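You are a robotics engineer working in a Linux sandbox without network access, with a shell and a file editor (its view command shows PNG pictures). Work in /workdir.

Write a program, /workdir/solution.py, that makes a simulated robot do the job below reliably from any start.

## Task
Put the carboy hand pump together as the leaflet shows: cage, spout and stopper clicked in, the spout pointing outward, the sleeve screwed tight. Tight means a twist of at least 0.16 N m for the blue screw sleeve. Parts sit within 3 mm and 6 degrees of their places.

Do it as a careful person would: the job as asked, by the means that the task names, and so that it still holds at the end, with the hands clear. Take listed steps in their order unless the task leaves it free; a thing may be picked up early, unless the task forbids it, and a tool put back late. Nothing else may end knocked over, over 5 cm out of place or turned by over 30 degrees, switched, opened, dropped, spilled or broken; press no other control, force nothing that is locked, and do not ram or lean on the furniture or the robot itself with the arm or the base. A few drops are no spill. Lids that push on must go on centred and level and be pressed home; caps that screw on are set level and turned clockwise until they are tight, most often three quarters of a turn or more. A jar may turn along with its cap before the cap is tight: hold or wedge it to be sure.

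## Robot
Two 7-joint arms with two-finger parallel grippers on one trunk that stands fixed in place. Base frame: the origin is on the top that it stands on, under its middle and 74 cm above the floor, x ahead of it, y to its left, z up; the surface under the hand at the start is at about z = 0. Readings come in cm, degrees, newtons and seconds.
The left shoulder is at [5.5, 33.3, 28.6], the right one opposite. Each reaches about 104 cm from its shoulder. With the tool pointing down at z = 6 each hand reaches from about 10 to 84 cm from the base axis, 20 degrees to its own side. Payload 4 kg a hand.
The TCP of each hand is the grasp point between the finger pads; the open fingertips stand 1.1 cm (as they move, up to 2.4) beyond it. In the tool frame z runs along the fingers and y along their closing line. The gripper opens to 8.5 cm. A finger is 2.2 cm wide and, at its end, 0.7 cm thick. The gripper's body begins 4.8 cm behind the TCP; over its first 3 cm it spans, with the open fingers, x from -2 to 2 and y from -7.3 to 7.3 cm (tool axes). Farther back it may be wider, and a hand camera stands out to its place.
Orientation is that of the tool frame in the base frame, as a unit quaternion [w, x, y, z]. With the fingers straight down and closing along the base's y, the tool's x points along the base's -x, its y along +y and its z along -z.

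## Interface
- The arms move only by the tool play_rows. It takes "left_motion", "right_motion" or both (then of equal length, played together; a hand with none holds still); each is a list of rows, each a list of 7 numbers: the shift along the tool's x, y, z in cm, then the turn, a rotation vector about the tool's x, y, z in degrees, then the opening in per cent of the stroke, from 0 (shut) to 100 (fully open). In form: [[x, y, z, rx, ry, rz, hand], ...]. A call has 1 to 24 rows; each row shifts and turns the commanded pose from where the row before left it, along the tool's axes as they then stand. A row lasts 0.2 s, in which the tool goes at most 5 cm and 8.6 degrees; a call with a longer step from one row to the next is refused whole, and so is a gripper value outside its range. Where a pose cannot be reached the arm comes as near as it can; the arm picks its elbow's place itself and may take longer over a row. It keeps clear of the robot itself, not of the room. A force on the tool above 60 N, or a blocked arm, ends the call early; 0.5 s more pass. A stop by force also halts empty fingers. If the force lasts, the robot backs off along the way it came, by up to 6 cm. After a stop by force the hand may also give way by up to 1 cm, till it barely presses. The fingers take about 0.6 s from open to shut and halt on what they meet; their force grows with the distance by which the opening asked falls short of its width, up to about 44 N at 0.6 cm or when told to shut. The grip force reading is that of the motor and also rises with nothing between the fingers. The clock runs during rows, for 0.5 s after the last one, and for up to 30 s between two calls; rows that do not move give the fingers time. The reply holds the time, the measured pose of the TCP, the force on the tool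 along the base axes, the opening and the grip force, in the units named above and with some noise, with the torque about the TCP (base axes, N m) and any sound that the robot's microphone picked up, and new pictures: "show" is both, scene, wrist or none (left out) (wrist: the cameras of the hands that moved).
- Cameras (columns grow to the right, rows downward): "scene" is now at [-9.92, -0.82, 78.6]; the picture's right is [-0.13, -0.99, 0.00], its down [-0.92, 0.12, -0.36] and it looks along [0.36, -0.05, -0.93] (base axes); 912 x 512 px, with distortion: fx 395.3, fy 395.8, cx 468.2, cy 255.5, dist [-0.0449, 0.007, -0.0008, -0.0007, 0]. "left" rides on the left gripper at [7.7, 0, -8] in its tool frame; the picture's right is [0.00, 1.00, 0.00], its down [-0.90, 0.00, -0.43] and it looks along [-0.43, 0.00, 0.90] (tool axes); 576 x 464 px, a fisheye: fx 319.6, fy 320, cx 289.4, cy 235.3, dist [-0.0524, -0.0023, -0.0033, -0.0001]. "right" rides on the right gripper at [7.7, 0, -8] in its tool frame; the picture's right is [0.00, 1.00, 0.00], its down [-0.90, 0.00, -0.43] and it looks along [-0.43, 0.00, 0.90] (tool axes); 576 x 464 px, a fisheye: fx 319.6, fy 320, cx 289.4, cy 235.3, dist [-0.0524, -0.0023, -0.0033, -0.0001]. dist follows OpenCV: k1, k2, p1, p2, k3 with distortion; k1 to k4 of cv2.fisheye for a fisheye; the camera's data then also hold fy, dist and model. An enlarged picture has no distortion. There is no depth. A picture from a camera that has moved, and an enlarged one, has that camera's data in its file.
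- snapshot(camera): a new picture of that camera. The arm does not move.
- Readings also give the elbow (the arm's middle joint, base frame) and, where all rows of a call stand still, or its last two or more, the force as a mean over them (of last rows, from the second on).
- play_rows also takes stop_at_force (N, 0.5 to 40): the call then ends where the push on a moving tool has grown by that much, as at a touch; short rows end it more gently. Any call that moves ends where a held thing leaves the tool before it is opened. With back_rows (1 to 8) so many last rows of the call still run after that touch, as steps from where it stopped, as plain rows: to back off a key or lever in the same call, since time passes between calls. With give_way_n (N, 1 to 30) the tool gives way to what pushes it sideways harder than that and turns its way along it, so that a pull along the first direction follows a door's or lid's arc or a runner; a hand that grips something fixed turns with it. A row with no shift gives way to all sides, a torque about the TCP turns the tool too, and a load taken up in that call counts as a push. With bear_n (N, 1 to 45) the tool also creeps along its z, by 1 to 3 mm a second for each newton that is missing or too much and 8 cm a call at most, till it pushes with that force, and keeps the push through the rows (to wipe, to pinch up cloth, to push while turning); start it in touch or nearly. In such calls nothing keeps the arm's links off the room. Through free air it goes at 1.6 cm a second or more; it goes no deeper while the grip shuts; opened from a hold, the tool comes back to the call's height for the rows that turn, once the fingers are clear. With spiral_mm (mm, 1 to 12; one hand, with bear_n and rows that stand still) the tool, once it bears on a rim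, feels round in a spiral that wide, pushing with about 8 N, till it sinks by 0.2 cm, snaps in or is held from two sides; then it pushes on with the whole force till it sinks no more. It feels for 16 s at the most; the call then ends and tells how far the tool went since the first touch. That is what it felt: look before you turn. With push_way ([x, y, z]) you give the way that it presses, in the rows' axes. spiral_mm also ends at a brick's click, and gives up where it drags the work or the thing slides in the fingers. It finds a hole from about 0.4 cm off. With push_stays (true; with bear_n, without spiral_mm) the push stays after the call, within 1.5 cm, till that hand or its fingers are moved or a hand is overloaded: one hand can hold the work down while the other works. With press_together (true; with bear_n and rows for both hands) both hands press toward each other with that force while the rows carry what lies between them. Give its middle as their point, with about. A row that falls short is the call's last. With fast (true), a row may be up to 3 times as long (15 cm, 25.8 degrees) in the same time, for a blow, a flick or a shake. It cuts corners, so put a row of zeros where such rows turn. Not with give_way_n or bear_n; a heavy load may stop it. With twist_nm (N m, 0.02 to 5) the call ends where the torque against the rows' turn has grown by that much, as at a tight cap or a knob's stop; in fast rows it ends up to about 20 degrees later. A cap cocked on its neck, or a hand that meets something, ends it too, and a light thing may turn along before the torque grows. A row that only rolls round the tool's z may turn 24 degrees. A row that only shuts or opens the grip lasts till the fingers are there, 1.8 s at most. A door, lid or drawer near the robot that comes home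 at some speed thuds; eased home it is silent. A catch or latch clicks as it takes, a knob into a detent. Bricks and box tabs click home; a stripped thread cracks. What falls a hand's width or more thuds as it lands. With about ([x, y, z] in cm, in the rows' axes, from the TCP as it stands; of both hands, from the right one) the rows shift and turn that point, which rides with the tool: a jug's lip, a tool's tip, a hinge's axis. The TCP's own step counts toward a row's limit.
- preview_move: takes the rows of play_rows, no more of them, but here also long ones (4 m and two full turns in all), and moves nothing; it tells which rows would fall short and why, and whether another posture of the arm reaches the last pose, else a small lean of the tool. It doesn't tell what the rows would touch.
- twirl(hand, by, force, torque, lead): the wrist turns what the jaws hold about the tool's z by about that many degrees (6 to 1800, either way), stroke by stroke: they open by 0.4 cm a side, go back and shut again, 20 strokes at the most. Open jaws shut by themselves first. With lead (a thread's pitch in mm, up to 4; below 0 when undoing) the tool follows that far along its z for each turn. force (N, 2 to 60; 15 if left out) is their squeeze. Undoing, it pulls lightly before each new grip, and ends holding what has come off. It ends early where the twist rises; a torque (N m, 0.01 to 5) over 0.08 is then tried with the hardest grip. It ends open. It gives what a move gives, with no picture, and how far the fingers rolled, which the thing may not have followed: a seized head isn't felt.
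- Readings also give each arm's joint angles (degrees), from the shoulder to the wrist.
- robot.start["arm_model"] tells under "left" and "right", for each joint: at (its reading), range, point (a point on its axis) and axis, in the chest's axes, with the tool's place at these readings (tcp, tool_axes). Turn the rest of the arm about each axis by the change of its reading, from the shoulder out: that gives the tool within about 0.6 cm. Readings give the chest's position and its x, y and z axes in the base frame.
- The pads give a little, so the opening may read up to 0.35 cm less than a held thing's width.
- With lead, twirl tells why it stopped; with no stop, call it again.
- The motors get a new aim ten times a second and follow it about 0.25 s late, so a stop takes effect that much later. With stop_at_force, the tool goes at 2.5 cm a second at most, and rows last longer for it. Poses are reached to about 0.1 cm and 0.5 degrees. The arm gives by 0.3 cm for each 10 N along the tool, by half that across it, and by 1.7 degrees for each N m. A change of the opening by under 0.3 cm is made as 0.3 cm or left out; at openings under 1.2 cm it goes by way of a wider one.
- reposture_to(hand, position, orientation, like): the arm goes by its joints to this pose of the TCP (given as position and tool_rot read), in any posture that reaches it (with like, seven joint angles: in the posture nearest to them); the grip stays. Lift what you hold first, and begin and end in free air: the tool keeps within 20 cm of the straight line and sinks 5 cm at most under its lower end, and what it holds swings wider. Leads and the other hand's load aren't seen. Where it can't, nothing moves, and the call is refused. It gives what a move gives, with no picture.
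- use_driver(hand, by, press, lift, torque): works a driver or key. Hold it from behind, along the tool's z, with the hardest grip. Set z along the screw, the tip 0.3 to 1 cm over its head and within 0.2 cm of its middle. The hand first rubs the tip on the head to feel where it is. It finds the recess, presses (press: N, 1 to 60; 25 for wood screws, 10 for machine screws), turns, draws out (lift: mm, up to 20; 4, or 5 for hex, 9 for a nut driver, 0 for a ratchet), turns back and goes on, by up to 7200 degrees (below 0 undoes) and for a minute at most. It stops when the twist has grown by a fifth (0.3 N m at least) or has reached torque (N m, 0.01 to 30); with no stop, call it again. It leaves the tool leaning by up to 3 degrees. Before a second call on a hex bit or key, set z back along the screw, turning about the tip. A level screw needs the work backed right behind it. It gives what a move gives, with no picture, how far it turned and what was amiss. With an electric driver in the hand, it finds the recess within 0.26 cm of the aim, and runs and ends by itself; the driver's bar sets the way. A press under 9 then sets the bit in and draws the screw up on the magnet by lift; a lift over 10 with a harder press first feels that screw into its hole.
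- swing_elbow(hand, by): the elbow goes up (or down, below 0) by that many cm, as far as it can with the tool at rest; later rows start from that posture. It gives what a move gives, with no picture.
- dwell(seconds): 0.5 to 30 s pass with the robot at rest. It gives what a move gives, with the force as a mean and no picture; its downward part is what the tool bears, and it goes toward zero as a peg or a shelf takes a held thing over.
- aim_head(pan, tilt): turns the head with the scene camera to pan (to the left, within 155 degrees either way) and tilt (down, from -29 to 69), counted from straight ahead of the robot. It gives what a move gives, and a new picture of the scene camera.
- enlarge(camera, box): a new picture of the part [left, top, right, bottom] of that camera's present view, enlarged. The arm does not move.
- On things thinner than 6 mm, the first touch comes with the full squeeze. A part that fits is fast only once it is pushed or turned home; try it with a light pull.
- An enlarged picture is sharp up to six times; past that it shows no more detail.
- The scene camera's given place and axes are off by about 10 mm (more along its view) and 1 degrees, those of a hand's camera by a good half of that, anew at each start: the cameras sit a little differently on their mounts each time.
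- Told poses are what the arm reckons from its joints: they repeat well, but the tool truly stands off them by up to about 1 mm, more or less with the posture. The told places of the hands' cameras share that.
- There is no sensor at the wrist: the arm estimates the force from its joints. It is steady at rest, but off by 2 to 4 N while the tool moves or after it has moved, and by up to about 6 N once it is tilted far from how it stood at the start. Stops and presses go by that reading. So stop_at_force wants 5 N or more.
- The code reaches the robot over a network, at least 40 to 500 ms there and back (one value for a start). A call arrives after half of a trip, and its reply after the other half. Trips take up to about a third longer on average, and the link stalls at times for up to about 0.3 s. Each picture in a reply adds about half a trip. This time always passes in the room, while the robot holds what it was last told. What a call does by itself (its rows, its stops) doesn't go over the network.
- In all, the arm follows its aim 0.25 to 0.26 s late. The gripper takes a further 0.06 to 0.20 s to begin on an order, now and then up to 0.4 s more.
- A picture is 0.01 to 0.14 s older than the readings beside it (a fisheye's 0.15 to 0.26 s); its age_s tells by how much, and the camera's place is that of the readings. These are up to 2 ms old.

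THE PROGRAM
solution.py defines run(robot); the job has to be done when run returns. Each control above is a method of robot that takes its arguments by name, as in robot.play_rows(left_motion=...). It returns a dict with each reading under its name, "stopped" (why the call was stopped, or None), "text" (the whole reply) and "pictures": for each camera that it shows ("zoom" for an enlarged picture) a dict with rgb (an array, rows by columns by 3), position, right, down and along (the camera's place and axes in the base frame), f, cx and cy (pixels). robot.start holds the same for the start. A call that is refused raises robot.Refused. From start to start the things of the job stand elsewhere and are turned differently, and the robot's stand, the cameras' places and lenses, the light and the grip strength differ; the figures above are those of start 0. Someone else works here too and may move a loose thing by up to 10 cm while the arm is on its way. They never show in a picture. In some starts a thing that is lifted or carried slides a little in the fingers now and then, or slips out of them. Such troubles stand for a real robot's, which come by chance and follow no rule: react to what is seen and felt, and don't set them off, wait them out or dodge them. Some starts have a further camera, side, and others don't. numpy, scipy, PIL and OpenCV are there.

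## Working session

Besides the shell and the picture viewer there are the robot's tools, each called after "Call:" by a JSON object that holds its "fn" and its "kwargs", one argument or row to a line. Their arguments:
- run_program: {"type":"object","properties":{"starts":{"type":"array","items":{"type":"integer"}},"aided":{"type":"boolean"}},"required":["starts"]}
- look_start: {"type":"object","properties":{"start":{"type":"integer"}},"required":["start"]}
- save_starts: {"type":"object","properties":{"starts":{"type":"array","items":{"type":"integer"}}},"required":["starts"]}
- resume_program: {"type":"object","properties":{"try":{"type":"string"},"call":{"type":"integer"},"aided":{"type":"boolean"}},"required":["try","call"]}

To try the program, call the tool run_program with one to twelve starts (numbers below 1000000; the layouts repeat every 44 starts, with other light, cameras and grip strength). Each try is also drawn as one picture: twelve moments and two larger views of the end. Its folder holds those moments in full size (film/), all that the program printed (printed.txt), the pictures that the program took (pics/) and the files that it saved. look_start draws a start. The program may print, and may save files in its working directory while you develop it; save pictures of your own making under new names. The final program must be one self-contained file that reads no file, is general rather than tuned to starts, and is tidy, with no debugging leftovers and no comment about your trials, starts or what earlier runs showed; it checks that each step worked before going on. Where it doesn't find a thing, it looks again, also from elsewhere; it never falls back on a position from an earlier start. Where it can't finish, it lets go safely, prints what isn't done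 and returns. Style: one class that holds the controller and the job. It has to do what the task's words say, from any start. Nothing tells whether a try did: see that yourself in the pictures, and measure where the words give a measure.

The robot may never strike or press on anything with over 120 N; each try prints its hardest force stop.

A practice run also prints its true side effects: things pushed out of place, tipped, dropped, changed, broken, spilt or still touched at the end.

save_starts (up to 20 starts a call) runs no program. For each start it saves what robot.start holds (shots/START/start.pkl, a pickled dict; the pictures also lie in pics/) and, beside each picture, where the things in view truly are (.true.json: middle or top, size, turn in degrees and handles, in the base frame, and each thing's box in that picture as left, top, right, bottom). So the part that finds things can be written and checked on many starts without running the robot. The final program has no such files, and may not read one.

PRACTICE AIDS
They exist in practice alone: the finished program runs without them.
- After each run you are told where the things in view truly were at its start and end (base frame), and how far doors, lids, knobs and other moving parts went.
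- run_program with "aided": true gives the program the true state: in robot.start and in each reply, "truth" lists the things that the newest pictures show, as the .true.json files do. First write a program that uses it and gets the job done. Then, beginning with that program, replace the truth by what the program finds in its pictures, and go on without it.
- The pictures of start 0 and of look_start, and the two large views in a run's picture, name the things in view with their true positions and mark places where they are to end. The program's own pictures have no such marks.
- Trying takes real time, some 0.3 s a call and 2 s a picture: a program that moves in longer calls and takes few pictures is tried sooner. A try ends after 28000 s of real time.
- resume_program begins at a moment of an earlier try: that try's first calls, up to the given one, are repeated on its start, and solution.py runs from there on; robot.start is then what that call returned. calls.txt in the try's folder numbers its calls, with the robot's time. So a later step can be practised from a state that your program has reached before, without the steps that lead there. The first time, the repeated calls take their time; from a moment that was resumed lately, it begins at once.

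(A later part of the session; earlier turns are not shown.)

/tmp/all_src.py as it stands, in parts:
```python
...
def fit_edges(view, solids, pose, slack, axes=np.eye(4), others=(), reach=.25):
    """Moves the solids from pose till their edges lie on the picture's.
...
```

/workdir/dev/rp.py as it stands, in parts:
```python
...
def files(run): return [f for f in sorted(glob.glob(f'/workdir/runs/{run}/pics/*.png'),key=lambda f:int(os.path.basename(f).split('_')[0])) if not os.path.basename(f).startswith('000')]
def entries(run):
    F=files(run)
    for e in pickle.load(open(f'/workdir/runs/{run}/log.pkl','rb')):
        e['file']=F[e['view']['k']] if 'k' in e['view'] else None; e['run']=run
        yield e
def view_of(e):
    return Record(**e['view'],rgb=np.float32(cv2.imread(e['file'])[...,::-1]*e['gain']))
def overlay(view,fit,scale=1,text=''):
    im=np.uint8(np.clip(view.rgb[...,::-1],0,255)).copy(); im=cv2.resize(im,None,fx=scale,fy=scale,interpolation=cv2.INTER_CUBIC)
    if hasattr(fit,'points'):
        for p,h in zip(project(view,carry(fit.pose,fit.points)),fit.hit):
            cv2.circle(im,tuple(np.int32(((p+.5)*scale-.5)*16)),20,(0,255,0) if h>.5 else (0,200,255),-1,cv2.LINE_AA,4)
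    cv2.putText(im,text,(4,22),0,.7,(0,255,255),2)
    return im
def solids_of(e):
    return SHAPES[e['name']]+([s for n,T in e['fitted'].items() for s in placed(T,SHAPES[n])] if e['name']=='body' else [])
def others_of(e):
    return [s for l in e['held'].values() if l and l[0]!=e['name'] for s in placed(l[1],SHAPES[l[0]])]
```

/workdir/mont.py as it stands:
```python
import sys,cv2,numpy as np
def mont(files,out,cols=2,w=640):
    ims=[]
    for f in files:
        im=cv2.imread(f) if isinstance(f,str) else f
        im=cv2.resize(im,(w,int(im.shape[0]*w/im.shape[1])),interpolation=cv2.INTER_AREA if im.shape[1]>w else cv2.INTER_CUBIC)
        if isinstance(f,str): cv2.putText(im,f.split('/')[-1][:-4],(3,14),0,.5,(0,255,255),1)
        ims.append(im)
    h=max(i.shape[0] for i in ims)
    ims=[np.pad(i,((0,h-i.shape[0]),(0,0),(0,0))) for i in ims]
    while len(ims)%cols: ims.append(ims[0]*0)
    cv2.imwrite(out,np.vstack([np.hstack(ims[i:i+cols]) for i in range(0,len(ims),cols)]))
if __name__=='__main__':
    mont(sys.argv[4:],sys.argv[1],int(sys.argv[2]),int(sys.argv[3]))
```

```bash
cd /workdir; grep -v "^\[[0-9]*\] route" runs/018_start2/log.txt | cut -c1-210 | sed -n 14,125p
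```

```text
[51] mount right [-0.38  0.3  -0.29 -0.58  0.45  0.2 ] err [-0.09  0.01 -0.03  0.49]
[57] leaflet (array([44.5, -8. ]), 0) trays [(array([ 29., -29.]), 12), (array([27.5, 17.5]), 0)] [([54.3, -8.1], -88.0), ([27.8, 17.7], -88.0), ([29.0, -28.6], -78.0)]
[60] see#20 r sleeve 26 [ 32.86 -26.56   0.46] yaw 0 lean 0 q 0.81 share 0.94 sc 38.4 err [-0.04 -0.06  0.01] tilt 0/0
[61] see#21 l sleeve 26 [ 33.02 -26.44   0.37] yaw 0 lean 0 q 0.90 share 0.86 sc 36.4 err [ 0.12  0.06 -0.08] tilt 0/0
[62] see#22 l bellows 25 [31.55 22.66  0.35] yaw -0 lean 0 q 0.84 share 0.91 sc 20.8 err [-0.05  0.06 -0.05] tilt 0/0
[63] see#23 l valve 50 [31.34 14.32  0.43] yaw -0 lean 0 q 0.84 share 0.84 sc 9.7 err [0.04 0.02 0.03] tilt 0/0
[64] see#24 r stopper 26 [ 22.15 -35.44   2.37] yaw 180 lean 180 q 0.67 share 0.63 sc 2.6 err [ 0.05 -0.54 -0.23] tilt 180/0
[67] see#27 r spout 72 [ 28.07 -33.87   0.44] yaw 11 lean 0 q 0.74 share 0.62 sc 12.0 err [-0.05 -0.12 -0.06 -0.56]
[68] see#28 r spout 72 [ 28.08 -33.87   0.44] yaw 11 lean 0 q 0.73 share 0.55 sc 12.3 err [-0.04 -0.12 -0.06 -0.5 ]
[69] see#29 r top 50 [ 21.81 -26.06   0.55] yaw 0 lean 0 q 0.88 share 0.91 sc 24.5 err [-0.09 -0.06  0.1 ] tilt 0/0
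[70] see#30 l cage 26 [21.55 18.87  0.41] yaw -0 lean 0 q 0.87 share 0.65 sc 5.2 err [-0.05  0.07  0.01] tilt 0/0
[82] PLAN valve 44 ('right', 'cost 0.3 pitch 0', array([-0. ,  0. ,  3.8]), None, None) 0.5s
[82] PICK valve right open 2.5 pitch 0 lean 0
[89] see#43 r valve 1 [31.36 14.24  0.54] yaw -0 lean 0 q 0.91 share 0.94 sc 11.9 err [ 0.06 -0.06  0.14] tilt 0/0
[94] held#44 valve w 1.21 (array([-0.03,  0.  ,  0.09,  0.57,  0.01,  0.  ]), 'q 0.94', 'err [-0.01 -0.05  0.03] tilt 1/2')
[97] see#45 r body 1 [29.78 -3.72 -0.01] yaw 151 lean 0 q 0.85 share 0.66 sc 51.2 err [-0.08 -0.02 -0.01  0.49]
[98] held#46 valve w 1.21 (array([-0.04, -0.04, -0.  ,  0.04,  0.04,  0.  ]), 'q 0.89', 'err [-0.02 -0.03  0.07] tilt 0/1')
[99] see#47 r body 1 [29.78 -3.71 -0.  ] yaw 152 lean 0 q 0.85 share 0.65 sc 51.4 err [-0.08 -0.01 -0.    0.51]
[101] held#48 valve w 1.21 (array([-0.  ,  0.05, -0.01,  0.04,  0.01,  0.  ]), 'q 0.94', 'err [ 0.08 -0.01  0.  ] tilt 0/1')
[102] see#49 r body 1 [29.79 -3.68  0.  ] yaw 152 lean 0 q 0.84 share 0.65 sc 44.3 err [-0.07  0.02  0.    0.53]
[105] play_rows {'stop_at_force': 6} ["stopped in row 8 (right hand): the force on the tool changed by as much as was asked; the commanded pose now lies on the row's line, as far along as t"]
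[105] glide right {'stop_at_force': 6} off [-0.02  0.01  0.26] F [ 0.4 -0.9  0.7] w 1.21
[108] see#50 r body 1 [29.72 -3.72  0.01] yaw 151 lean 0 q 0.84 share 0.77 sc 68.5 err [-0.04 -0.02  0.01  0.46]
[109] SEAT valve (array([ 0.05, -0.02,  0.16,  0.07,  0.31, -0.  ]), np.float64(0.9221945496475169)) ('true', array([0.06, 0.03, 7.1 ]), 0, 'yaw', -96.0, 'bodytilt', 0)
[109] PLAN cage 86 ('right', 'cost 0.4 pitch 0', array([-0.  ,  0.  ,  4.13]), None, None) 1.2s
[109] PICK cage right open 4.3 pitch 0 lean 0
[113] see#52 r cage 1 [21.66 18.85  0.43] yaw -0 lean 0 q 0.96 share 0.70 sc 14.9 err [0.06 0.05 0.03] tilt 0/0
[118] held#53 cage w 2.92 (array([-0.02, -0.03,  0.03,  0.03, -0.  ,  0.  ]), 'q 0.94', 'err [0.09 0.08 0.01] tilt 0/0')
[123] see#54 r body 1 [29.79 -3.68  0.02] yaw 152 lean 0 q 0.75 share 0.65 sc 53.1 err [0.03 0.02 0.02 0.56]
[124] held#55 cage w 2.92 (array([ 0.03, -0.01, -0.01, -0.01,  0.1 ,  0.  ]), 'q 0.95', 'err [0.02 0.04 0.04] tilt 0/0')
[125] see#56 r body 1 [29.8  -3.69  0.03] yaw 152 lean 0 q 0.77 share 0.66 sc 54.8 err [0.04 0.01 0.03 0.54]
[127] held#57 cage w 2.92 (array([-0.01, -0.01, -0.04,  0.03, -0.  ,  0.  ]), 'q 0.94', 'err [-0.07  0.09  0.01] tilt 0/0')
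[128] see#58 r body 1 [29.78 -3.67  0.04] yaw 152 lean 0 q 0.76 share 0.59 sc 45.3 err [0.02 0.03 0.04 0.65]
[131] play_rows {'stop_at_force': 6} ["stopped in row 17 (right hand): the force on the tool changed by as much as was asked; the commanded pose now lies on the row's line, as far along as "]
[131] glide right {'stop_at_force': 6} off [0.01 0.08 0.32] F [-0.1 -0.9  0.4] w 2.92
[134] see#59 r body 1 [29.81 -3.67  0.04] yaw 152 lean 0 q 0.78 share 0.83 sc 62.4 err [0.05 0.03 0.04 0.62]
[135] SEAT cage (array([ 0.02, -0.02,  0.15, -0.26, -0.09, -0.  ]), np.float64(0.8816804492915594)) ('true', array([-0.03, -0.02,  7.4 ]), 0, 'yaw', -128.0, 'bodytilt', 0)
[135] PLAN cage 6 ('right', 'cost 0.8 pitch 0', array([-0.  ,  0.  ,  5.37]), None, None) 0.2s
[140] see#61 r body 1 [29.76 -3.72  0.04] yaw 151 lean 0 q 0.86 share 0.85 sc 69.6 err [-0.01 -0.01  0.04  0.47]
[143] play_rows {'stop_at_force': 6} ["stopped in row 8 (right hand): the force on the tool changed by as much as was asked; the commanded pose now lies on the row's line, as far along as t"]
[143] glide right {'stop_at_force': 6} off [-0.02  0.05  0.73] F [-1.  -1.3  1.8] w 0.0
[144] bear right 12 {} moved [ 0.03  0.02 -0.04] F [-2.5 -1.4 12.1] other [ 0.7 -0.2  0.9]
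[145] bear right 18 {} moved [ 0.03  0.07 -0.05] F [-1.9 -2.9 17.5] other [ 0.6 -0.1  0.9]
[146] play_rows {'bear_n': 24} ['heard: snap']
[146] bear right 24 {} moved [-0.04 -0.04 -0.12] F [-2.2 -4.5 23.8] other [ 0.6 -0.1  1. ]
[147] glide right {} off [-0.01 -0.01 -0.69] F [ 0.3 -1.7  7. ] w 0.0
[149] PLAN bellows 86 ('left', 'cost 0.4 pitch 0', array([-0.  ,  0.  ,  4.46]), None, None) 0.0s
[149] PICK bellows left open 5.8 pitch 0 lean 0
[156] see#62 l bellows 1 [31.63 22.54  0.42] yaw -0 lean 0 q 0.88 share 0.95 sc 17.7 err [ 0.02 -0.05  0.02] tilt 0/0
[161] held#63 bellows w 4.48 (array([-0.01, -0.01,  0.07, -0.03,  2.5 ,  0.  ]), 'q 0.81', 'err [-0.06  0.04 -0.04] tilt 3/0')
[165] see#64 l body 1 [29.84 -3.68  0.04] yaw 152 lean 0 q 0.80 share 0.70 sc 53.6 err [-0.03  0.02  0.04  0.71]
[166] held#65 bellows w 4.48 (array([-0.05, -0.06, -0.06, -0.05, -2.24,  0.06]), 'q 0.83', 'err [-0. -0. -0.] tilt 2/2')
[167] see#66 l body 1 [29.83 -3.7   0.05] yaw 152 lean 0 q 0.80 share 0.71 sc 54.9 err [-0.03  0.    0.05  0.78]
[169] held#67 bellows w 4.48 (array([ 0.07,  0.03, -0.01, -0.01,  0.08,  0.  ]), 'q 0.83', 'err [ 0.04 -0.01 -0.03] tilt 0/1')
[170] see#68 l body 1 [29.83 -3.68  0.05] yaw 152 lean 0 q 0.81 share 0.68 sc 44.3 err [-0.03  0.03  0.05  0.58]
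[173] play_rows {'stop_at_force': 6} ["stopped in row 21 (left hand): the force on the tool changed by as much as was asked; the commanded pose now lies on the row's line, as far along as t"]
[173] glide left {'stop_at_force': 6} off [0.03 0.05 0.19] F [-1.  -0.8  1.2] w 4.48
[176] see#69 l body 1 [29.82 -3.64  0.03] yaw 152 lean 0 q 0.75 share 0.89 sc 56.5 err [-0.04  0.06  0.03  0.6 ]
[177] SEAT bellows (array([ 0.  ,  0.  , -0.02, -0.01,  0.07, -0.  ]), np.float64(0.8132443830678269)) ('true', array([ 0.1 , -0.06,  8.3 ]), 0, 'yaw', -25.0, 'bodytilt', 0)
[177] PLAN top 66 ('left', 'cost 0.5 pitch 15', array([0.09, 0.  , 3.97]), None, None) 0.0s
[177] PICK top left open 5.4 pitch 15 lean 15
[182] see#71 l top 1 [ 21.87 -25.99   0.44] yaw 0 lean 0 q 0.68 share 0.74 sc 14.3 err [-0.03  0.   -0.01] tilt 0/0
[182] see#71 l top 50 [ 21.87 -25.99   0.42] yaw 0 lean 0 q 0.73 share 0.75 sc 16.1 err [-0.03  0.01 -0.03] tilt 0/0
[187] held#72 top w 4.09 (array([ -0.03,  -0.03,  -0.49,   0.15, -12.19,   0.33]), 'q 0.75', 'err [ 0.08 -0.21  0.4 ] tilt 12/0')
[192] see#73 l body 1 [29.93 -3.38  0.01] yaw 155 lean 0 q 0.65 share 0.30 sc 12.2 err [0.07 0.32 0.01 3.55]
[192] see#73 l body 24 [29.8  -3.64 -0.  ] yaw 151 lean 0 q 0.82 share 0.25 sc 24.5 err [-0.06  0.06 -0.    0.49]
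[193] held#74 top w 4.09 (array([ 0.04, -0.01, -0.  , -0.09, -0.08, -0.05]), 'q 0.78', 'err [-0.19 -0.09  0.49] tilt 0/12')
[194] see#75 l body 1 [29.94 -3.34 -0.01] yaw 155 lean 0 q 0.67 share 0.30 sc 12.4 err [ 0.08  0.36 -0.01  3.95]
[194] see#75 l body 24 [29.8  -3.64 -0.  ] yaw 151 lean 0 q 0.84 share 0.25 sc 24.8 err [-0.06  0.06 -0.    0.5 ]
[196] held#76 top w 4.09 (array([-0.04, -0.01, -0.02, -0.07,  0.08, -0.04]), 'q 0.78', 'err [-0.09 -0.08  0.56] tilt 0/12')
[197] see#77 l body 1 [29.82 -3.64 -0.  ] yaw 151 lean 0 q 0.83 share 0.32 sc 24.0 err [-0.04  0.06 -0.    0.48]
[200] play_rows {'stop_at_force': 6} ["stopped in row 5 (left hand): the force on the tool changed by as much as was asked; the commanded pose now lies on the row's line, as far along as th"]
[200] glide left {'stop_at_force': 6} off [ 0.03 -0.06  1.16] F [ 1.1  1.4 -0.2] w 4.09
[202] held#78 top w 4.09 (array([-0.03,  0.04, -0.  , -0.05, -0.11, -0.03]), 'q 0.78', 'err [-0.1  -0.1   0.47] tilt 0/12')
[203] see#79 l body 1 [29.82 -3.63 -0.  ] yaw 152 lean 0 q 0.80 share 0.32 sc 23.7 err [-0.04  0.07 -0.    0.53]
[205] held#80 top w 4.09 (array([ 0.02, -0.01,  0.01, -0.07, -0.15, -0.04]), 'q 0.79', 'err [-0.09 -0.11  0.55] tilt 0/13')
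[206] see#81 l body 1 [29.81 -3.65 -0.  ] yaw 151 lean 0 q 0.82 share 0.35 sc 24.7 err [-0.06  0.05 -0.    0.49]
[209] play_rows {'stop_at_force': 6} ["stopped in row 5 (left hand): the force on the tool changed by as much as was asked; the commanded pose now lies on the row's line, as far along as th"]
[209] glide left {'stop_at_force': 6} off [ 0.05 -0.03  1.16] F [-0.7 -0.7 -0.2] w 4.09
[210] bear left 9 {'spiral_mm': 3} moved [-0.04 -0.23 -0.12] F [1.7 2.7 7.1] other [ 0.6 -1.2 -0.3]
[211] glide left {} off [-0.12 -0.03 -0.38] F [ 0.   0.6 -0.9] w 4.09
[212] held#82 top w 4.09 (array([-0.05, -0.01, -0.  , -0.03,  0.22, -0.02]), 'q 0.61', 'err [-0.14 -0.08  0.45] tilt 1/11')
[213] see#83 l body 1 [29.45 -3.94  0.01] yaw 154 lean 0 q 0.78 share 0.25 sc 24.1 err [-0.02  0.04  0.01  0.58]
[215] held#84 top w 4.09 (array([-0.02, -0.02,  0.01, -0.04, -0.13, -0.02]), 'q 0.81', 'err [-0.14 -0.05  0.47] tilt 0/11')
[216] see#85 l body 1 [29.44 -3.96  0.01] yaw 153 lean 0 q 0.81 share 0.33 sc 24.7 err [-0.03  0.03  0.01  0.44]
[219] play_rows {'stop_at_force': 6} ["stopped in row 5 (left hand): the force on the tool changed by as much as was asked; the commanded pose now lies on the row's line, as far along as th"]
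[219] glide left {'stop_at_force': 6} off [ 0.08 -0.04  1.05] F [-0.8  0.8  0.8] w 4.09
[220] bear left 9 {'spiral_mm': 4} moved [-0.08  0.01 -0.14] F [-1.2 -1.4  6.3] other [ 0.6 -1.  -0.3]
[221] glide left {} off [ 0.03  0.14 -0.31] F [ 1.2 -2.1 -2.4] w 4.09
[221] PRINT top: the top does not go in
[221] SETBACK
[230] held#86 top w 4.09 (array([ 0.02,  0.04, -0.01, -0.02, -0.08, -0.01]), 'q 0.81', 'err [0.04 0.12 0.43] tilt 0/10')
[232] play_rows {'stop_at_force': 6} ["stopped in row 12 (left hand): the force on the tool changed by as much as was asked; the commanded pose now lies on the row's line, as far along as t"]
[232] glide left {'stop_at_force': 6} off [ 0.02 -0.01  0.7 ] F [ 0.1 -0.3  1.3] w 4.09
[235] see#87 l top 1 [30.12 16.23  0.5 ] yaw 0 lean 0 q 0.88 share 0.89 sc 23.0 err [0.02 0.03 0.05] tilt 0/0
[235] PUT [30.  16.   0.4] 0
[236] PLAN top 70 ('left', 'cost 0.3 pitch 0', array([-0.  ,  0.  ,  3.92]), None, None) 0.0s
[236] PICK top left open 5.4 pitch 0 lean 0
[243] see#88 l top 1 [30.15 16.21  0.44] yaw 0 lean 0 q 0.55 share 0.63 sc 9.1 err [ 0.05  0.01 -0.01] tilt 0/0
[243] see#88 l top 50 [30.14 16.21  0.42] yaw -0 lean 0 q 0.56 share 0.63 sc 9.4 err [ 0.05  0.01 -0.03] tilt 0/0
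[248] held#89 top w 4.03 (array([-0.12, -0.  ,  0.03,  0.01, -1.56,  0.  ]), 'q 0.65', 'err [-0.06 -0.01  0.02] tilt 2/0')
[252] see#90 l body 1 [29.13 -4.13  0.02] yaw 152 lean 0 q 0.69 share 0.68 sc 36.4 err [-0.03 -0.03  0.02  0.19]
[252] see#90 l body 24 [29.15 -4.12  0.01] yaw 152 lean 0 q 0.65 share 0.65 sc 33.2 err [-0.02 -0.03  0.01  0.25]
[253] held#91 top w 4.03 (array([-0.02, -0.02, -0.03, -0.04, -0.14, -0.  ]), 'q 0.70', 'err [ 0.01 -0.05  0.01] tilt 0/2')
[254] see#92 l body 1 [29.12 -4.16  0.04] yaw 152 lean 1 q 0.70 share 0.69 sc 37.7 err [-0.05 -0.07  0.04  0.18]
[254] see#92 l body 24 [29.14 -4.14  0.01] yaw 152 lean 0 q 0.63 share 0.64 sc 32.3 err [-0.02 -0.05  0.01  0.14]
[256] held#93 top w 4.03 (array([ 0.04,  0.  , -0.01, -0.04, -0.07, -0.  ]), 'q 0.68', 'err [-0.02 -0.05  0.03] tilt 1/2')
[257] see#94 l body 1 [29.14 -4.15  0.05] yaw 152 lean 1 q 0.71 share 0.67 sc 35.9 err [-0.03 -0.06  0.05  0.15]
[257] see#94 l body 24 [29.16 -4.13  0.02] yaw 152 lean 0 q 0.65 share 0.65 sc 31.2 err [-0.01 -0.04  0.02  0.24]
[260] glide left {'stop_at_force': 6} off [-0.02 -0.05  0.26] F [-1.6 -0.1  5.1] w 4.03
[262] glide left {} off [-0.03  0.05 -0.25] F [-1.  -1.8 -0.3] w 5.08
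[263] see#95 l body 1 [29.12 -4.19  0.04] yaw 152 lean 0 q 0.67 share 0.85 sc 51.0 err [-0.04 -0.09  0.04  0.27]
```

```bash
cd /workdir; grep -v "^\[[0-9]*\] route" runs/018_start2/log.txt | sed -e 's/"stopped in row \([0-9]*\).*/stop \1/' -e 's/np.float64//g; s/array//g' | grep -v "play_rows {'stop_at" | cut -c1-190 | sed -n 112,215p; grep -i "stopped in row" runs/018_start2/log.txt | head -1; head -c 600 runs/018_start2/calls.txt
```

```text
[256] held#93 top w 4.03 (([ 0.04,  0.  , -0.01, -0.04, -0.07, -0.  ]), 'q 0.68', 'err [-0.02 -0.05  0.03] tilt 1/2')
[257] see#94 l body 1 [29.14 -4.15  0.05] yaw 152 lean 1 q 0.71 share 0.67 sc 35.9 err [-0.03 -0.06  0.05  0.15]
[257] see#94 l body 24 [29.16 -4.13  0.02] yaw 152 lean 0 q 0.65 share 0.65 sc 31.2 err [-0.01 -0.04  0.02  0.24]
[260] glide left {'stop_at_force': 6} off [-0.02 -0.05  0.26] F [-1.6 -0.1  5.1] w 4.03
[262] glide left {} off [-0.03  0.05 -0.25] F [-1.  -1.8 -0.3] w 5.08
[263] see#95 l body 1 [29.12 -4.19  0.04] yaw 152 lean 0 q 0.67 share 0.85 sc 51.0 err [-0.04 -0.09  0.04  0.27]
[263] see#95 l body 24 [29.17 -4.14 -0.  ] yaw 151 lean 0 q 0.55 share 0.82 sc 39.0 err [ 0.   -0.05 -0.   -1.27]
[264] SEAT top (([ 0.01, -0.  ,  0.03, -0.76, -0.88,  0.01]), (0.4751176085680217)) ('true', ([-0.03, -0.01, 11.7 ]), 0, 'yaw', -154.0, 'bodytilt', 0)
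[264] PLAN sleeve 86 ('right', 'cost 0.5 pitch 0', ([-0.  ,  0.  ,  4.47]), None, None) 0.4s
[264] PICK sleeve right open 7.3 pitch 0 lean 0
[272] see#97 r sleeve 1 [ 32.86 -26.49   0.52] yaw -0 lean 0 q 0.73 share 0.94 sc 29.3 err [-0.04  0.01  0.07] tilt 0/0
[277] held#98 sleeve w 5.99 (([-0.05, -0.01,  0.02,  0.11,  0.3 , -0.  ]), 'q 0.88', 'err [0.02 0.03 0.06] tilt 0/0')
[282] see#99 r body 1 [29.13 -4.14  0.04] yaw 152 lean 0 q 0.79 share 0.65 sc 58.9 err [-0.03 -0.04  0.04  0.32]
[283] held#100 sleeve w 5.99 (([ 0.05,  0.04, -0.05,  0.03,  0.06, -0.  ]), 'q 0.89', 'err [ 0.03 -0.01  0.1 ] tilt 1/1')
[284] see#101 r body 1 [29.12 -4.13  0.05] yaw 152 lean 0 q 0.80 share 0.65 sc 59.4 err [-0.04 -0.03  0.05  0.35]
[286] held#102 sleeve w 5.99 (([ 0.02, -0.05, -0.02, -0.01, -0.02,  0.  ]), 'q 0.86', 'err [0.   0.01 0.07] tilt 1/1')
[287] see#103 r body 1 [29.11 -4.11  0.06] yaw 152 lean 0 q 0.79 share 0.65 sc 56.4 err [-0.06 -0.02  0.06  0.33]
[291] glide right {'stop_at_force': 6} off [-0.07 -0.08  0.25] F [ 1.5 -0.6  2.5] w 5.99
[294] see#104 r body 1 [29.09 -4.17  0.07] yaw 152 lean 0 q 0.77 share 0.82 sc 74.3 err [-0.08  0.02  0.07  0.37]
[295] SEAT sleeve (([ 0.  , -0.03,  0.06, -0.48, -0.08,  0.  ]), (0.8462963037823772)) ('true', ([0.06, 0.04, 9.6 ]), 0, 'yaw', -28.0, 'bodytilt', 0)
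[299] see#106 r body 1 [29.11 -4.22  0.05] yaw 152 lean 0 q 0.81 share 0.86 sc 70.1 err [-0.06 -0.03  0.05  0.29]
[303] bear right 7 {} moved [ 0.13  0.02 -0.21] F [ 1.8 -1.9  6.6] other [ 0.5 -0.6  1.6]
[305] glide right {} off [-0.17 -0.06 -0.24] F [ 0.1 -0.6 -0.4] w 6.97
[306] see#107 r body 1 [29.36 -4.18  0.02] yaw 145 lean 0 q 0.74 share 0.65 sc 67.3 err [ 0.02 -0.05  0.02 -0.38]
[306] RUN False 6.75139582428964 [29.4, -4.1, 9.3]
[312] see#108 r body 1 [28.24 -4.7   0.03] yaw 148 lean 0 q 0.69 share 0.65 sc 60.0 err [-0.03 -0.02  0.03 -5.11]
[312] see#108 r body 24 [28.24 -4.71  0.01] yaw 153 lean 0 q 0.77 share 0.78 sc 68.4 err [-0.03 -0.02  0.01 -0.37]
[312] PRINT sleeve: the body has moved
[312] SETBACK
[317] see#109 r body 1 [28.26 -4.69  0.02] yaw 153 lean 0 q 0.76 share 0.88 sc 68.1 err [-0.01  0.    0.02 -0.27]
[321] bear right 7 {} moved [ 0.15  0.12 -0.23] F [ 1.3 -0.3  6.3] other [ 0.4 -0.6  1.5]
[323] glide right {} off [-0.15 -0.11 -0.29] F [ 0.3 -0.6  0.2] w 6.91
[324] see#110 r body 1 [28.45 -4.66  0.  ] yaw 146 lean 0 q 0.75 share 0.71 sc 66.9 err [ 0.   -0.03  0.    0.38]
[324] RUN False 6.531685959038659 [28.4, -4.6, 9.1]
[332] see#111 r body 1 [28.46 -4.63  0.02] yaw 147 lean 0 q 0.73 share 0.87 sc 62.6 err [0.01 0.   0.02 0.55]
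[336] bear right 7 {} moved [ 0.13 -0.02 -0.24] F [ 1.2 -0.3  4.2] other [ 0.5 -0.7  1.7]
[339] see#112 r body 1 [28.52 -4.65  0.01] yaw 138 lean 0 q 0.73 share 0.68 sc 59.2 err [0.02 0.02 0.01 0.07]
[339] RUN False 6.313753780841436 [28.5, -4.6, 8.9]
[347] see#113 r body 1 [28.51 -4.7   0.01] yaw 138 lean 0 q 0.73 share 0.87 sc 60.2 err [ 0.01 -0.02  0.01  0.06]
[351] bear right 7 {} moved [ 0.13  0.02 -0.2 ] F [-0.1 -1.4  7.8] other [ 0.4 -0.7  1.7]
[353] glide right {} off [-0.1  -0.08 -0.24] F [-0.1 -0.6  0.1] w 6.97
[354] see#114 r body 1 [28.65 -4.66  0.01] yaw 132 lean 0 q 0.66 share 0.73 sc 48.2 err [-0.   -0.03  0.01  4.84]
[354] see#114 r body 24 [28.65 -4.67  0.  ] yaw 128 lean 0 q 0.74 share 0.79 sc 54.2 err [-0.   -0.04  0.    0.57]
[354] RUN False 6.097500456993663 [28.6, -4.6, 8.7]
[362] see#115 r body 1 [28.65 -4.65  0.03] yaw 127 lean 0 q 0.68 share 0.87 sc 51.9 err [-0.   -0.02  0.03  0.22]
[362] see#115 r body 24 [28.64 -4.66  0.02] yaw 127 lean 0 q 0.69 share 0.68 sc 55.7 err [-0.01 -0.03  0.02  0.18]
[366] bear right 7 {} moved [ 0.07 -0.05 -0.01] F [ 0.5 -2.6  7.2] other [ 0.5 -0.6  1.6]
[368] glide right {} off [-0.03  0.   -0.26] F [ 0.1 -1.3 -0.7] w 6.88
[369] see#116 r body 1 [28.74 -4.67  0.03] yaw 124 lean 0 q 0.56 share 0.67 sc 40.1 err [  -0.03   -0.08    0.03 -104.63]
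[369] see#116 r body 24 [28.74 -4.65  0.01] yaw -132 lean 0 q 0.70 share 0.76 sc 56.9 err [-0.03 -0.06  0.01 -0.55]
[369] RUN True 6.088112588799093 [28.7, -4.6, 8.7]
[369] PLAN sleeve 2 ('right', 'cost 1.1 pitch 0', ([-0.  ,  0.  ,  4.67]), None, 6) 0.4s
[378] see#117 l body 1 [28.66 -4.75 -0.01] yaw -131 lean 0 q 0.85 share 0.71 sc 48.2 err [-0.11 -0.16 -0.01 -0.36]
[386] see#118 r body 1 [29.14 -5.1   0.02] yaw -128 lean 0 q 0.61 share 0.71 sc 47.0 err [-0.01 -0.04  0.02 -1.81]
[386] see#118 r body 24 [29.14 -5.11  0.03] yaw -126 lean 0 q 0.73 share 0.76 sc 63.7 err [-0.01 -0.04  0.03 -0.19]
[398] WIND False [(4, 1.6, 0.05), (10, 2.4, 0.21), (10, 3.4, 0.26), (4, 5.4, 0.61), (4, 6.2, 0.74)]
[404] WIND True [(4, 3.2, 0.42), (10, 5.1, 0.87), (4, 8.9, 1.15)]
[408] see#119 r body 1 [28.62 -4.97  0.02] yaw -131 lean 0 q 0.68 share 0.75 sc 52.5 err [-0.06 -0.08  0.02 -0.35]
[408] see#119 r body 24 [28.61 -4.96  0.  ] yaw -131 lean 0 q 0.68 share 0.75 sc 51.1 err [-0.06 -0.07  0.   -0.34]
[409] SEAT sleeve (([ 0.06,  0.03, -0.86,  0.37, -0.72,  0.  ]), (0.62524922486558)) ('true', ([ 0.06, -0.05,  8.7 ]), 0, 'yaw', -29.0, 'bodytilt', 0)
[409] PLAN spout 41 ('right', 'cost 2.0 pitch 15', ([ 0.14, -0.  ,  5.15]), ([ 0.,  0., 45.]), 4) 0.8s
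[415] see#121 r body 1 [28.66 -4.98  0.03] yaw -131 lean 0 q 0.65 share 0.85 sc 54.0 err [-0.02 -0.09  0.03 -0.18]
[415] see#121 r body 24 [28.65 -4.97  0.01] yaw -131 lean 0 q 0.65 share 0.75 sc 52.2 err [-0.03 -0.08  0.01 -0.18]
[421] glide right {'stop_at_force': 6} off [-0.05 -0.01  0.  ] F [ 0.1 -0.4 -1. ] w 5.99
[424] see#122 r body 1 [28.62 -4.93  0.02] yaw -86 lean 0 q 0.64 share 0.82 sc 55.8 err [0.05 0.05 0.02 0.06]
[424] see#122 r body 24 [28.6  -4.94  0.  ] yaw -86 lean 0 q 0.65 share 0.73 sc 55.1 err [0.02 0.04 0.   0.08]
[424] MOVED [ 0.    0.04  0.    0.17 -0.11  0.41]
[424] PLAN spout 41 ('right', 'cost 0.8 pitch 15', ([ 0.14, -0.  ,  5.15]), None, 4) 0.1s
[424] PICK spout right open 2.5 pitch 15 lean 15
[429] see#123 r spout 1 [ 28.37 -33.59   0.65] yaw 12 lean 0 q 0.90 share 0.58 sc 7.2 err [ 0.25  0.17  0.15 -0.4 ]
[434] held#124 spout w 1.21 (([ 0.03,  0.04, -0.02,  0.11,  0.2 ,  0.51]), 'q 0.83', 'err [0.37 0.04 0.02 0.08]')
[437] see#125 r body 1 [28.58 -4.98  0.02] yaw -85 lean 0 q 0.64 share 0.43 sc 10.6 err [0.01 0.   0.02 0.69]
[437] see#125 r body 24 [28.58 -4.98 -0.01] yaw -99 lean 0 q 0.68 share 0.42 sc 10.0 err [  0.01   0.01  -0.01 -12.97]
[442] see#126 l body 1 [28.6  -5.03  0.03] yaw -86 lean 0 q 0.81 share 0.68 sc 44.4 err [ 0.03 -0.04  0.03 -0.15]
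[446] held#127 spout w 1.21 (([ 0.02, -0.02,  0.  ,  0.06, -0.16,  0.01]), 'q 0.90', 'err [ 0.01 -0.42  0.17  0.3 ]')
[447] see#128 r body 1 [28.17 -5.11  0.02] yaw -86 lean 0 q 0.81 share 0.41 sc 13.6 err [-0.04 -0.13  0.02  4.93]
[449] held#129 spout w 1.21 (([-0.03, -0.01, -0.01,  0.04, -0.07,  0.03]), 'q 0.89', 'err [ 0.05 -0.38  0.13 -0.21]')
[450] see#130 r body 1 [28.15 -5.02  0.01] yaw -86 lean 0 q 0.76 share 0.35 sc 13.4 err [ 0.05 -0.03  0.01  5.06]
[453] glide right {'stop_at_force': 6} off [0.03 0.03 2.03] F [-0.5 -1.8  1.3] w 1.21
[455] held#131 spout w 1.21 (([ 0.  ,  0.02,  0.01,  0.09, -0.19,  0.02]), 'q 0.89', 'err [ 0.   -0.35  0.13  0.31]')
[456] see#132 r body 1 [28.15 -5.03  0.01] yaw -87 lean 0 q 0.65 share 0.38 sc 10.8 err [ 0.05 -0.04  0.01  4.12]
[456] see#132 r body 24 [28.14 -5.07 -0.01] yaw -90 lean 0 q 0.65 share 0.37 sc 9.0 err [ 0.04 -0.08 -0.01  1.  ]
[458] held#133 spout w 1.21 (([-0.05, -0.03, -0.  ,  0.03, -0.11, -0.01]), 'q 0.89', 'err [ 0.04 -0.32  0.09  0.09]')
[459] see#134 r body 1 [28.16 -4.98 -0.  ] yaw -87 lean 0 q 0.75 share 0.37 sc 13.0 err [ 0.05  0.   -0.    4.14]
[462] glide right {'stop_at_force': 6} off [0.03 0.03 2.06] F [-0.8 -1.1  1.1] w 1.21
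[463] play_rows {'bear_n': 9, 'spiral_mm': 3} ['stopped in row 2 (right hand): it sank and bears again, or is held from two sides; the commanded pose is now the measured one']
[463] bear right 9 {'spiral_mm': 3} moved [-0.41 -0.4  -1.68] F [ 0.  -1.3  1. ] other [ 0.2 -0.5 -0.7]
[464] bear right 12 {} moved [ 0.04 -0.02 -0.03] F [-1.4 -2.3 11.6] other [ 0.4 -1.2  0. ]
[465] bear right 18 {} moved [ 0.02  0.01 -0.01] F [-1.3 -4.  17. ] other [ 0.7 -0.8  0.3]
[466] bear right 24 {} moved [ 0.02  0.   -0.02] F [-1.7 -4.7 22.8] other [ 1.  -0.7  0.6]
[467] play_rows {'bear_n': 30} ['heard: snap']
[467] bear right 30 {} moved [ 0.   -0.03 -0.12] F [-3.  -5.1 29.9] other [ 1.2 -0.6  0.8]
[468] glide right {} off [-0.05 -0.02 -0.84] F [-1.3 -3.7  8. ] w 1.21
[473] see#135 r body 1 [28.17 -5.01  0.01] yaw -89 lean 0 q 0.74 share 0.53 sc 28.6 err [ 0.06 -0.03  0.01  2.11]
[474] SEAT spout (([ 0.02, -0.04,  0.3 ,  0.49,  1.75,  1.55]), (0.8477153833939961)) ('true', ([8.61, 0.24, 8.5 ]), 0, 'yaw', 4.0, 'bodytilt', 0)
[474] PLAN stopper 0 None 0.0s
[474] PRINT stopper: there is no way to take the stopper
[474] SETBACK
[482] PLAN stopper 0 None 0.0s
[482] PRINT stopper: there is no way to take the stopper
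[482] SETBACK
[487] PLAN stopper 0 None 0.0s
[487] PRINT stopper: there is no way to take the stopper
[487] SETBACK
[105] play_rows {'stop_at_force': 6} ["stopped in row 8 (right hand): the force on the tool changed by as much as was asked; the commanded pose now lies on the row's line, as far along as t"]
1 1.5 s play_rows
2 2.7 s play_rows
3 5.0 s reposture_to
4 5.3 s snapshot
5 8.1 s reposture_to
6 10.6 s reposture_to
7 10.9 s snapshot
8 13.9 s enlarge
9 14.8 s enlarge
10 15.7 s enlarge
11 16.2 s enlarge
12 20.3 s reposture_to
13 23.8 s reposture_to
14 28.3 s reposture_to
15 32.8 s reposture_to
16 33.1 s enlarge
17 35.3 s reposture_to
18 35.6 s enlarge
19 39.3 s reposture_to
20 42.7 s reposture_to
21 46.0 s reposture_to
22 46.3 s enlarge
23 51.1 s reposture_to
24 55.4 s reposture_to
25 59.7 s reposture_to
26 64.0 s reposture_to
27 64.3 s enlarge
28 68.6 s reposture_to
29 72.4 s reposture_to
3
```

View /workdir/runs/018_start2/film.png

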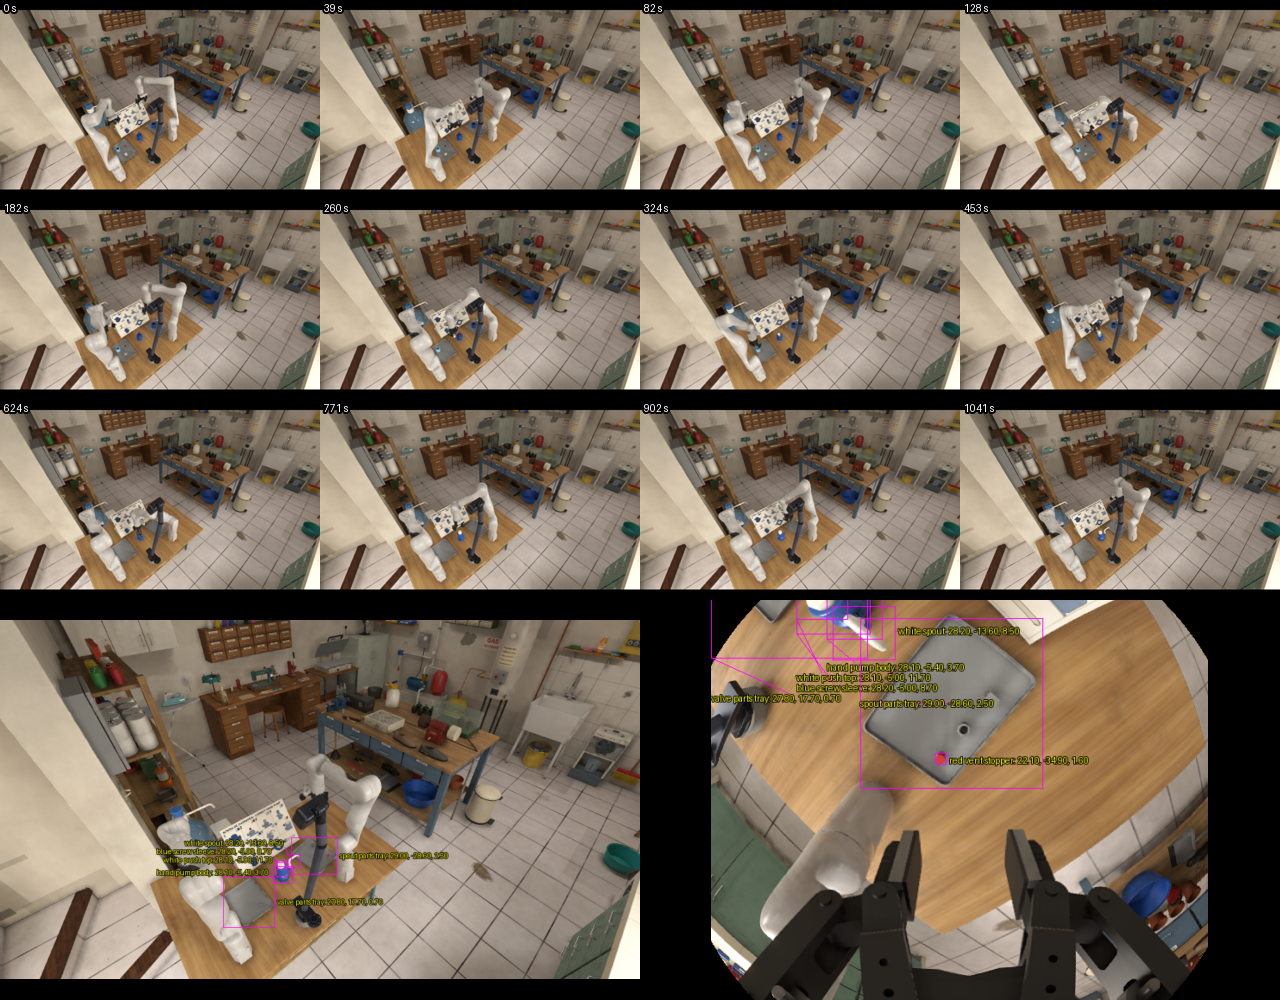

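```bash
cd /workdir/dev; cat > show.py <<'E'
from rp import *
def show(run,ks,cols=4,size=400):
    E={}
    for e in entries(run): E.setdefault(e['view']['k'],[]).append(e)
    ims=[]; F=files(run)
    for k in ks:
        if k not in E: im=cv2.imread(F[k])
        else:
            e=max(E[k],key=lambda e:e['q'] or 0); v=view_of(e)
            f=fit_edges(v,solids_of(e),e['pose'],[1e-3]*6,others=others_of(e),reach=.05)
            im=overlay(v,f,size*1.5/v.rgb.shape[0],f"{e['name']} {e['q'] or 0:.2f}")
        cv2.imwrite(f'/tmp/k{k}.png',im); ims.append(f'/tmp/k{k}.png')
    os.system(f'python3 /workdir/mont.py /tmp/m.png {cols} {size} '+' '.join(ims))
if __name__=='__main__': show(sys.argv[1],list(map(int,sys.argv[4:])),int(sys.argv[2]),int(sys.argv[3]))
E
python3 show.py 018_start2 4 400 71 72 88 89 123 124 125 128 118 126 135 24; grep route ../runs/018_start2/log.txt | sed -n '/^\[29[0-9]/,/^\[33/p'; sed -n 303,313p ../runs/018_start2/calls.txt
```

```text
[296] route right [29.01 -4.08 17.71] [ 51  18   0 112   0  51 116] 2 0.0s
[307] route right [29.23 -4.12 17.44] [ 51  18   0 112   0  50 123] 2 0.1s
[315] route right [28.14 -4.64 17.43] [ 52  17   0 114   0  49 116] 2 0.0s
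[325] route right [28.3  -4.61 17.2 ] [ 52  17   0 114   0  49 125] 4 0.1s
[340] route right [28.36 -4.6  16.99] [ 52  17   0 114   0  48 131] 4 0.1s
[355] route right [28.5  -4.61 16.77] [ 51  18   0 114   0  48 136] 4 0.1s
[369] route right [ 27.99 -32.87  36.  ] [  0 -13   0 108   0  85  50] 2 0.1s
[374] route left [34.36  3.67 10.1 ] [ 14  40   0 117 -59  54 -28] 2 0.0s
[382] route right [29.02 -3.93 16.47] [  81   21   39  114  -17   50 -135] 2 0.1s
[409] route left [28.   32.88 36.  ] [  0 -13   0 108   0  85  50] 2 0.0s
[413] route right [28.5  -4.88 16.69] [  51   18    0  115    0   48 -123] 2 0.0s
[425] route right [ 28.2  -33.71  13.43] [  1  16   0 128   3  50   7] 3 0.1s
[434] route right [ 28.93 -10.37  14.29] [ 32  13   0 132 -26  31 -95] 2 0.1s
[438] route left [29.07  4.26 10.84] [ 21  28   0 136 -79  37 -27] 2 0.0s
[499] route left [28.   32.88 36.  ] [  0 -13   0 108   0  85  50] 2 0.0s
[501] route right [ 27.99 -32.87  36.  ] [  0 -13   0 108   0  85  50] 2 0.0s
303 623.8 s play_rows
304 625.8 s play_rows
305 627.6 s play_rows
306 628.0 s enlarge
307 629.8 s play_rows
308 633.8 s reposture_to
309 637.8 s reposture_to
310 641.8 s reposture_to
311 645.9 s reposture_to
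312 646.2 s enlarge
313 648.6 s play_rows
```

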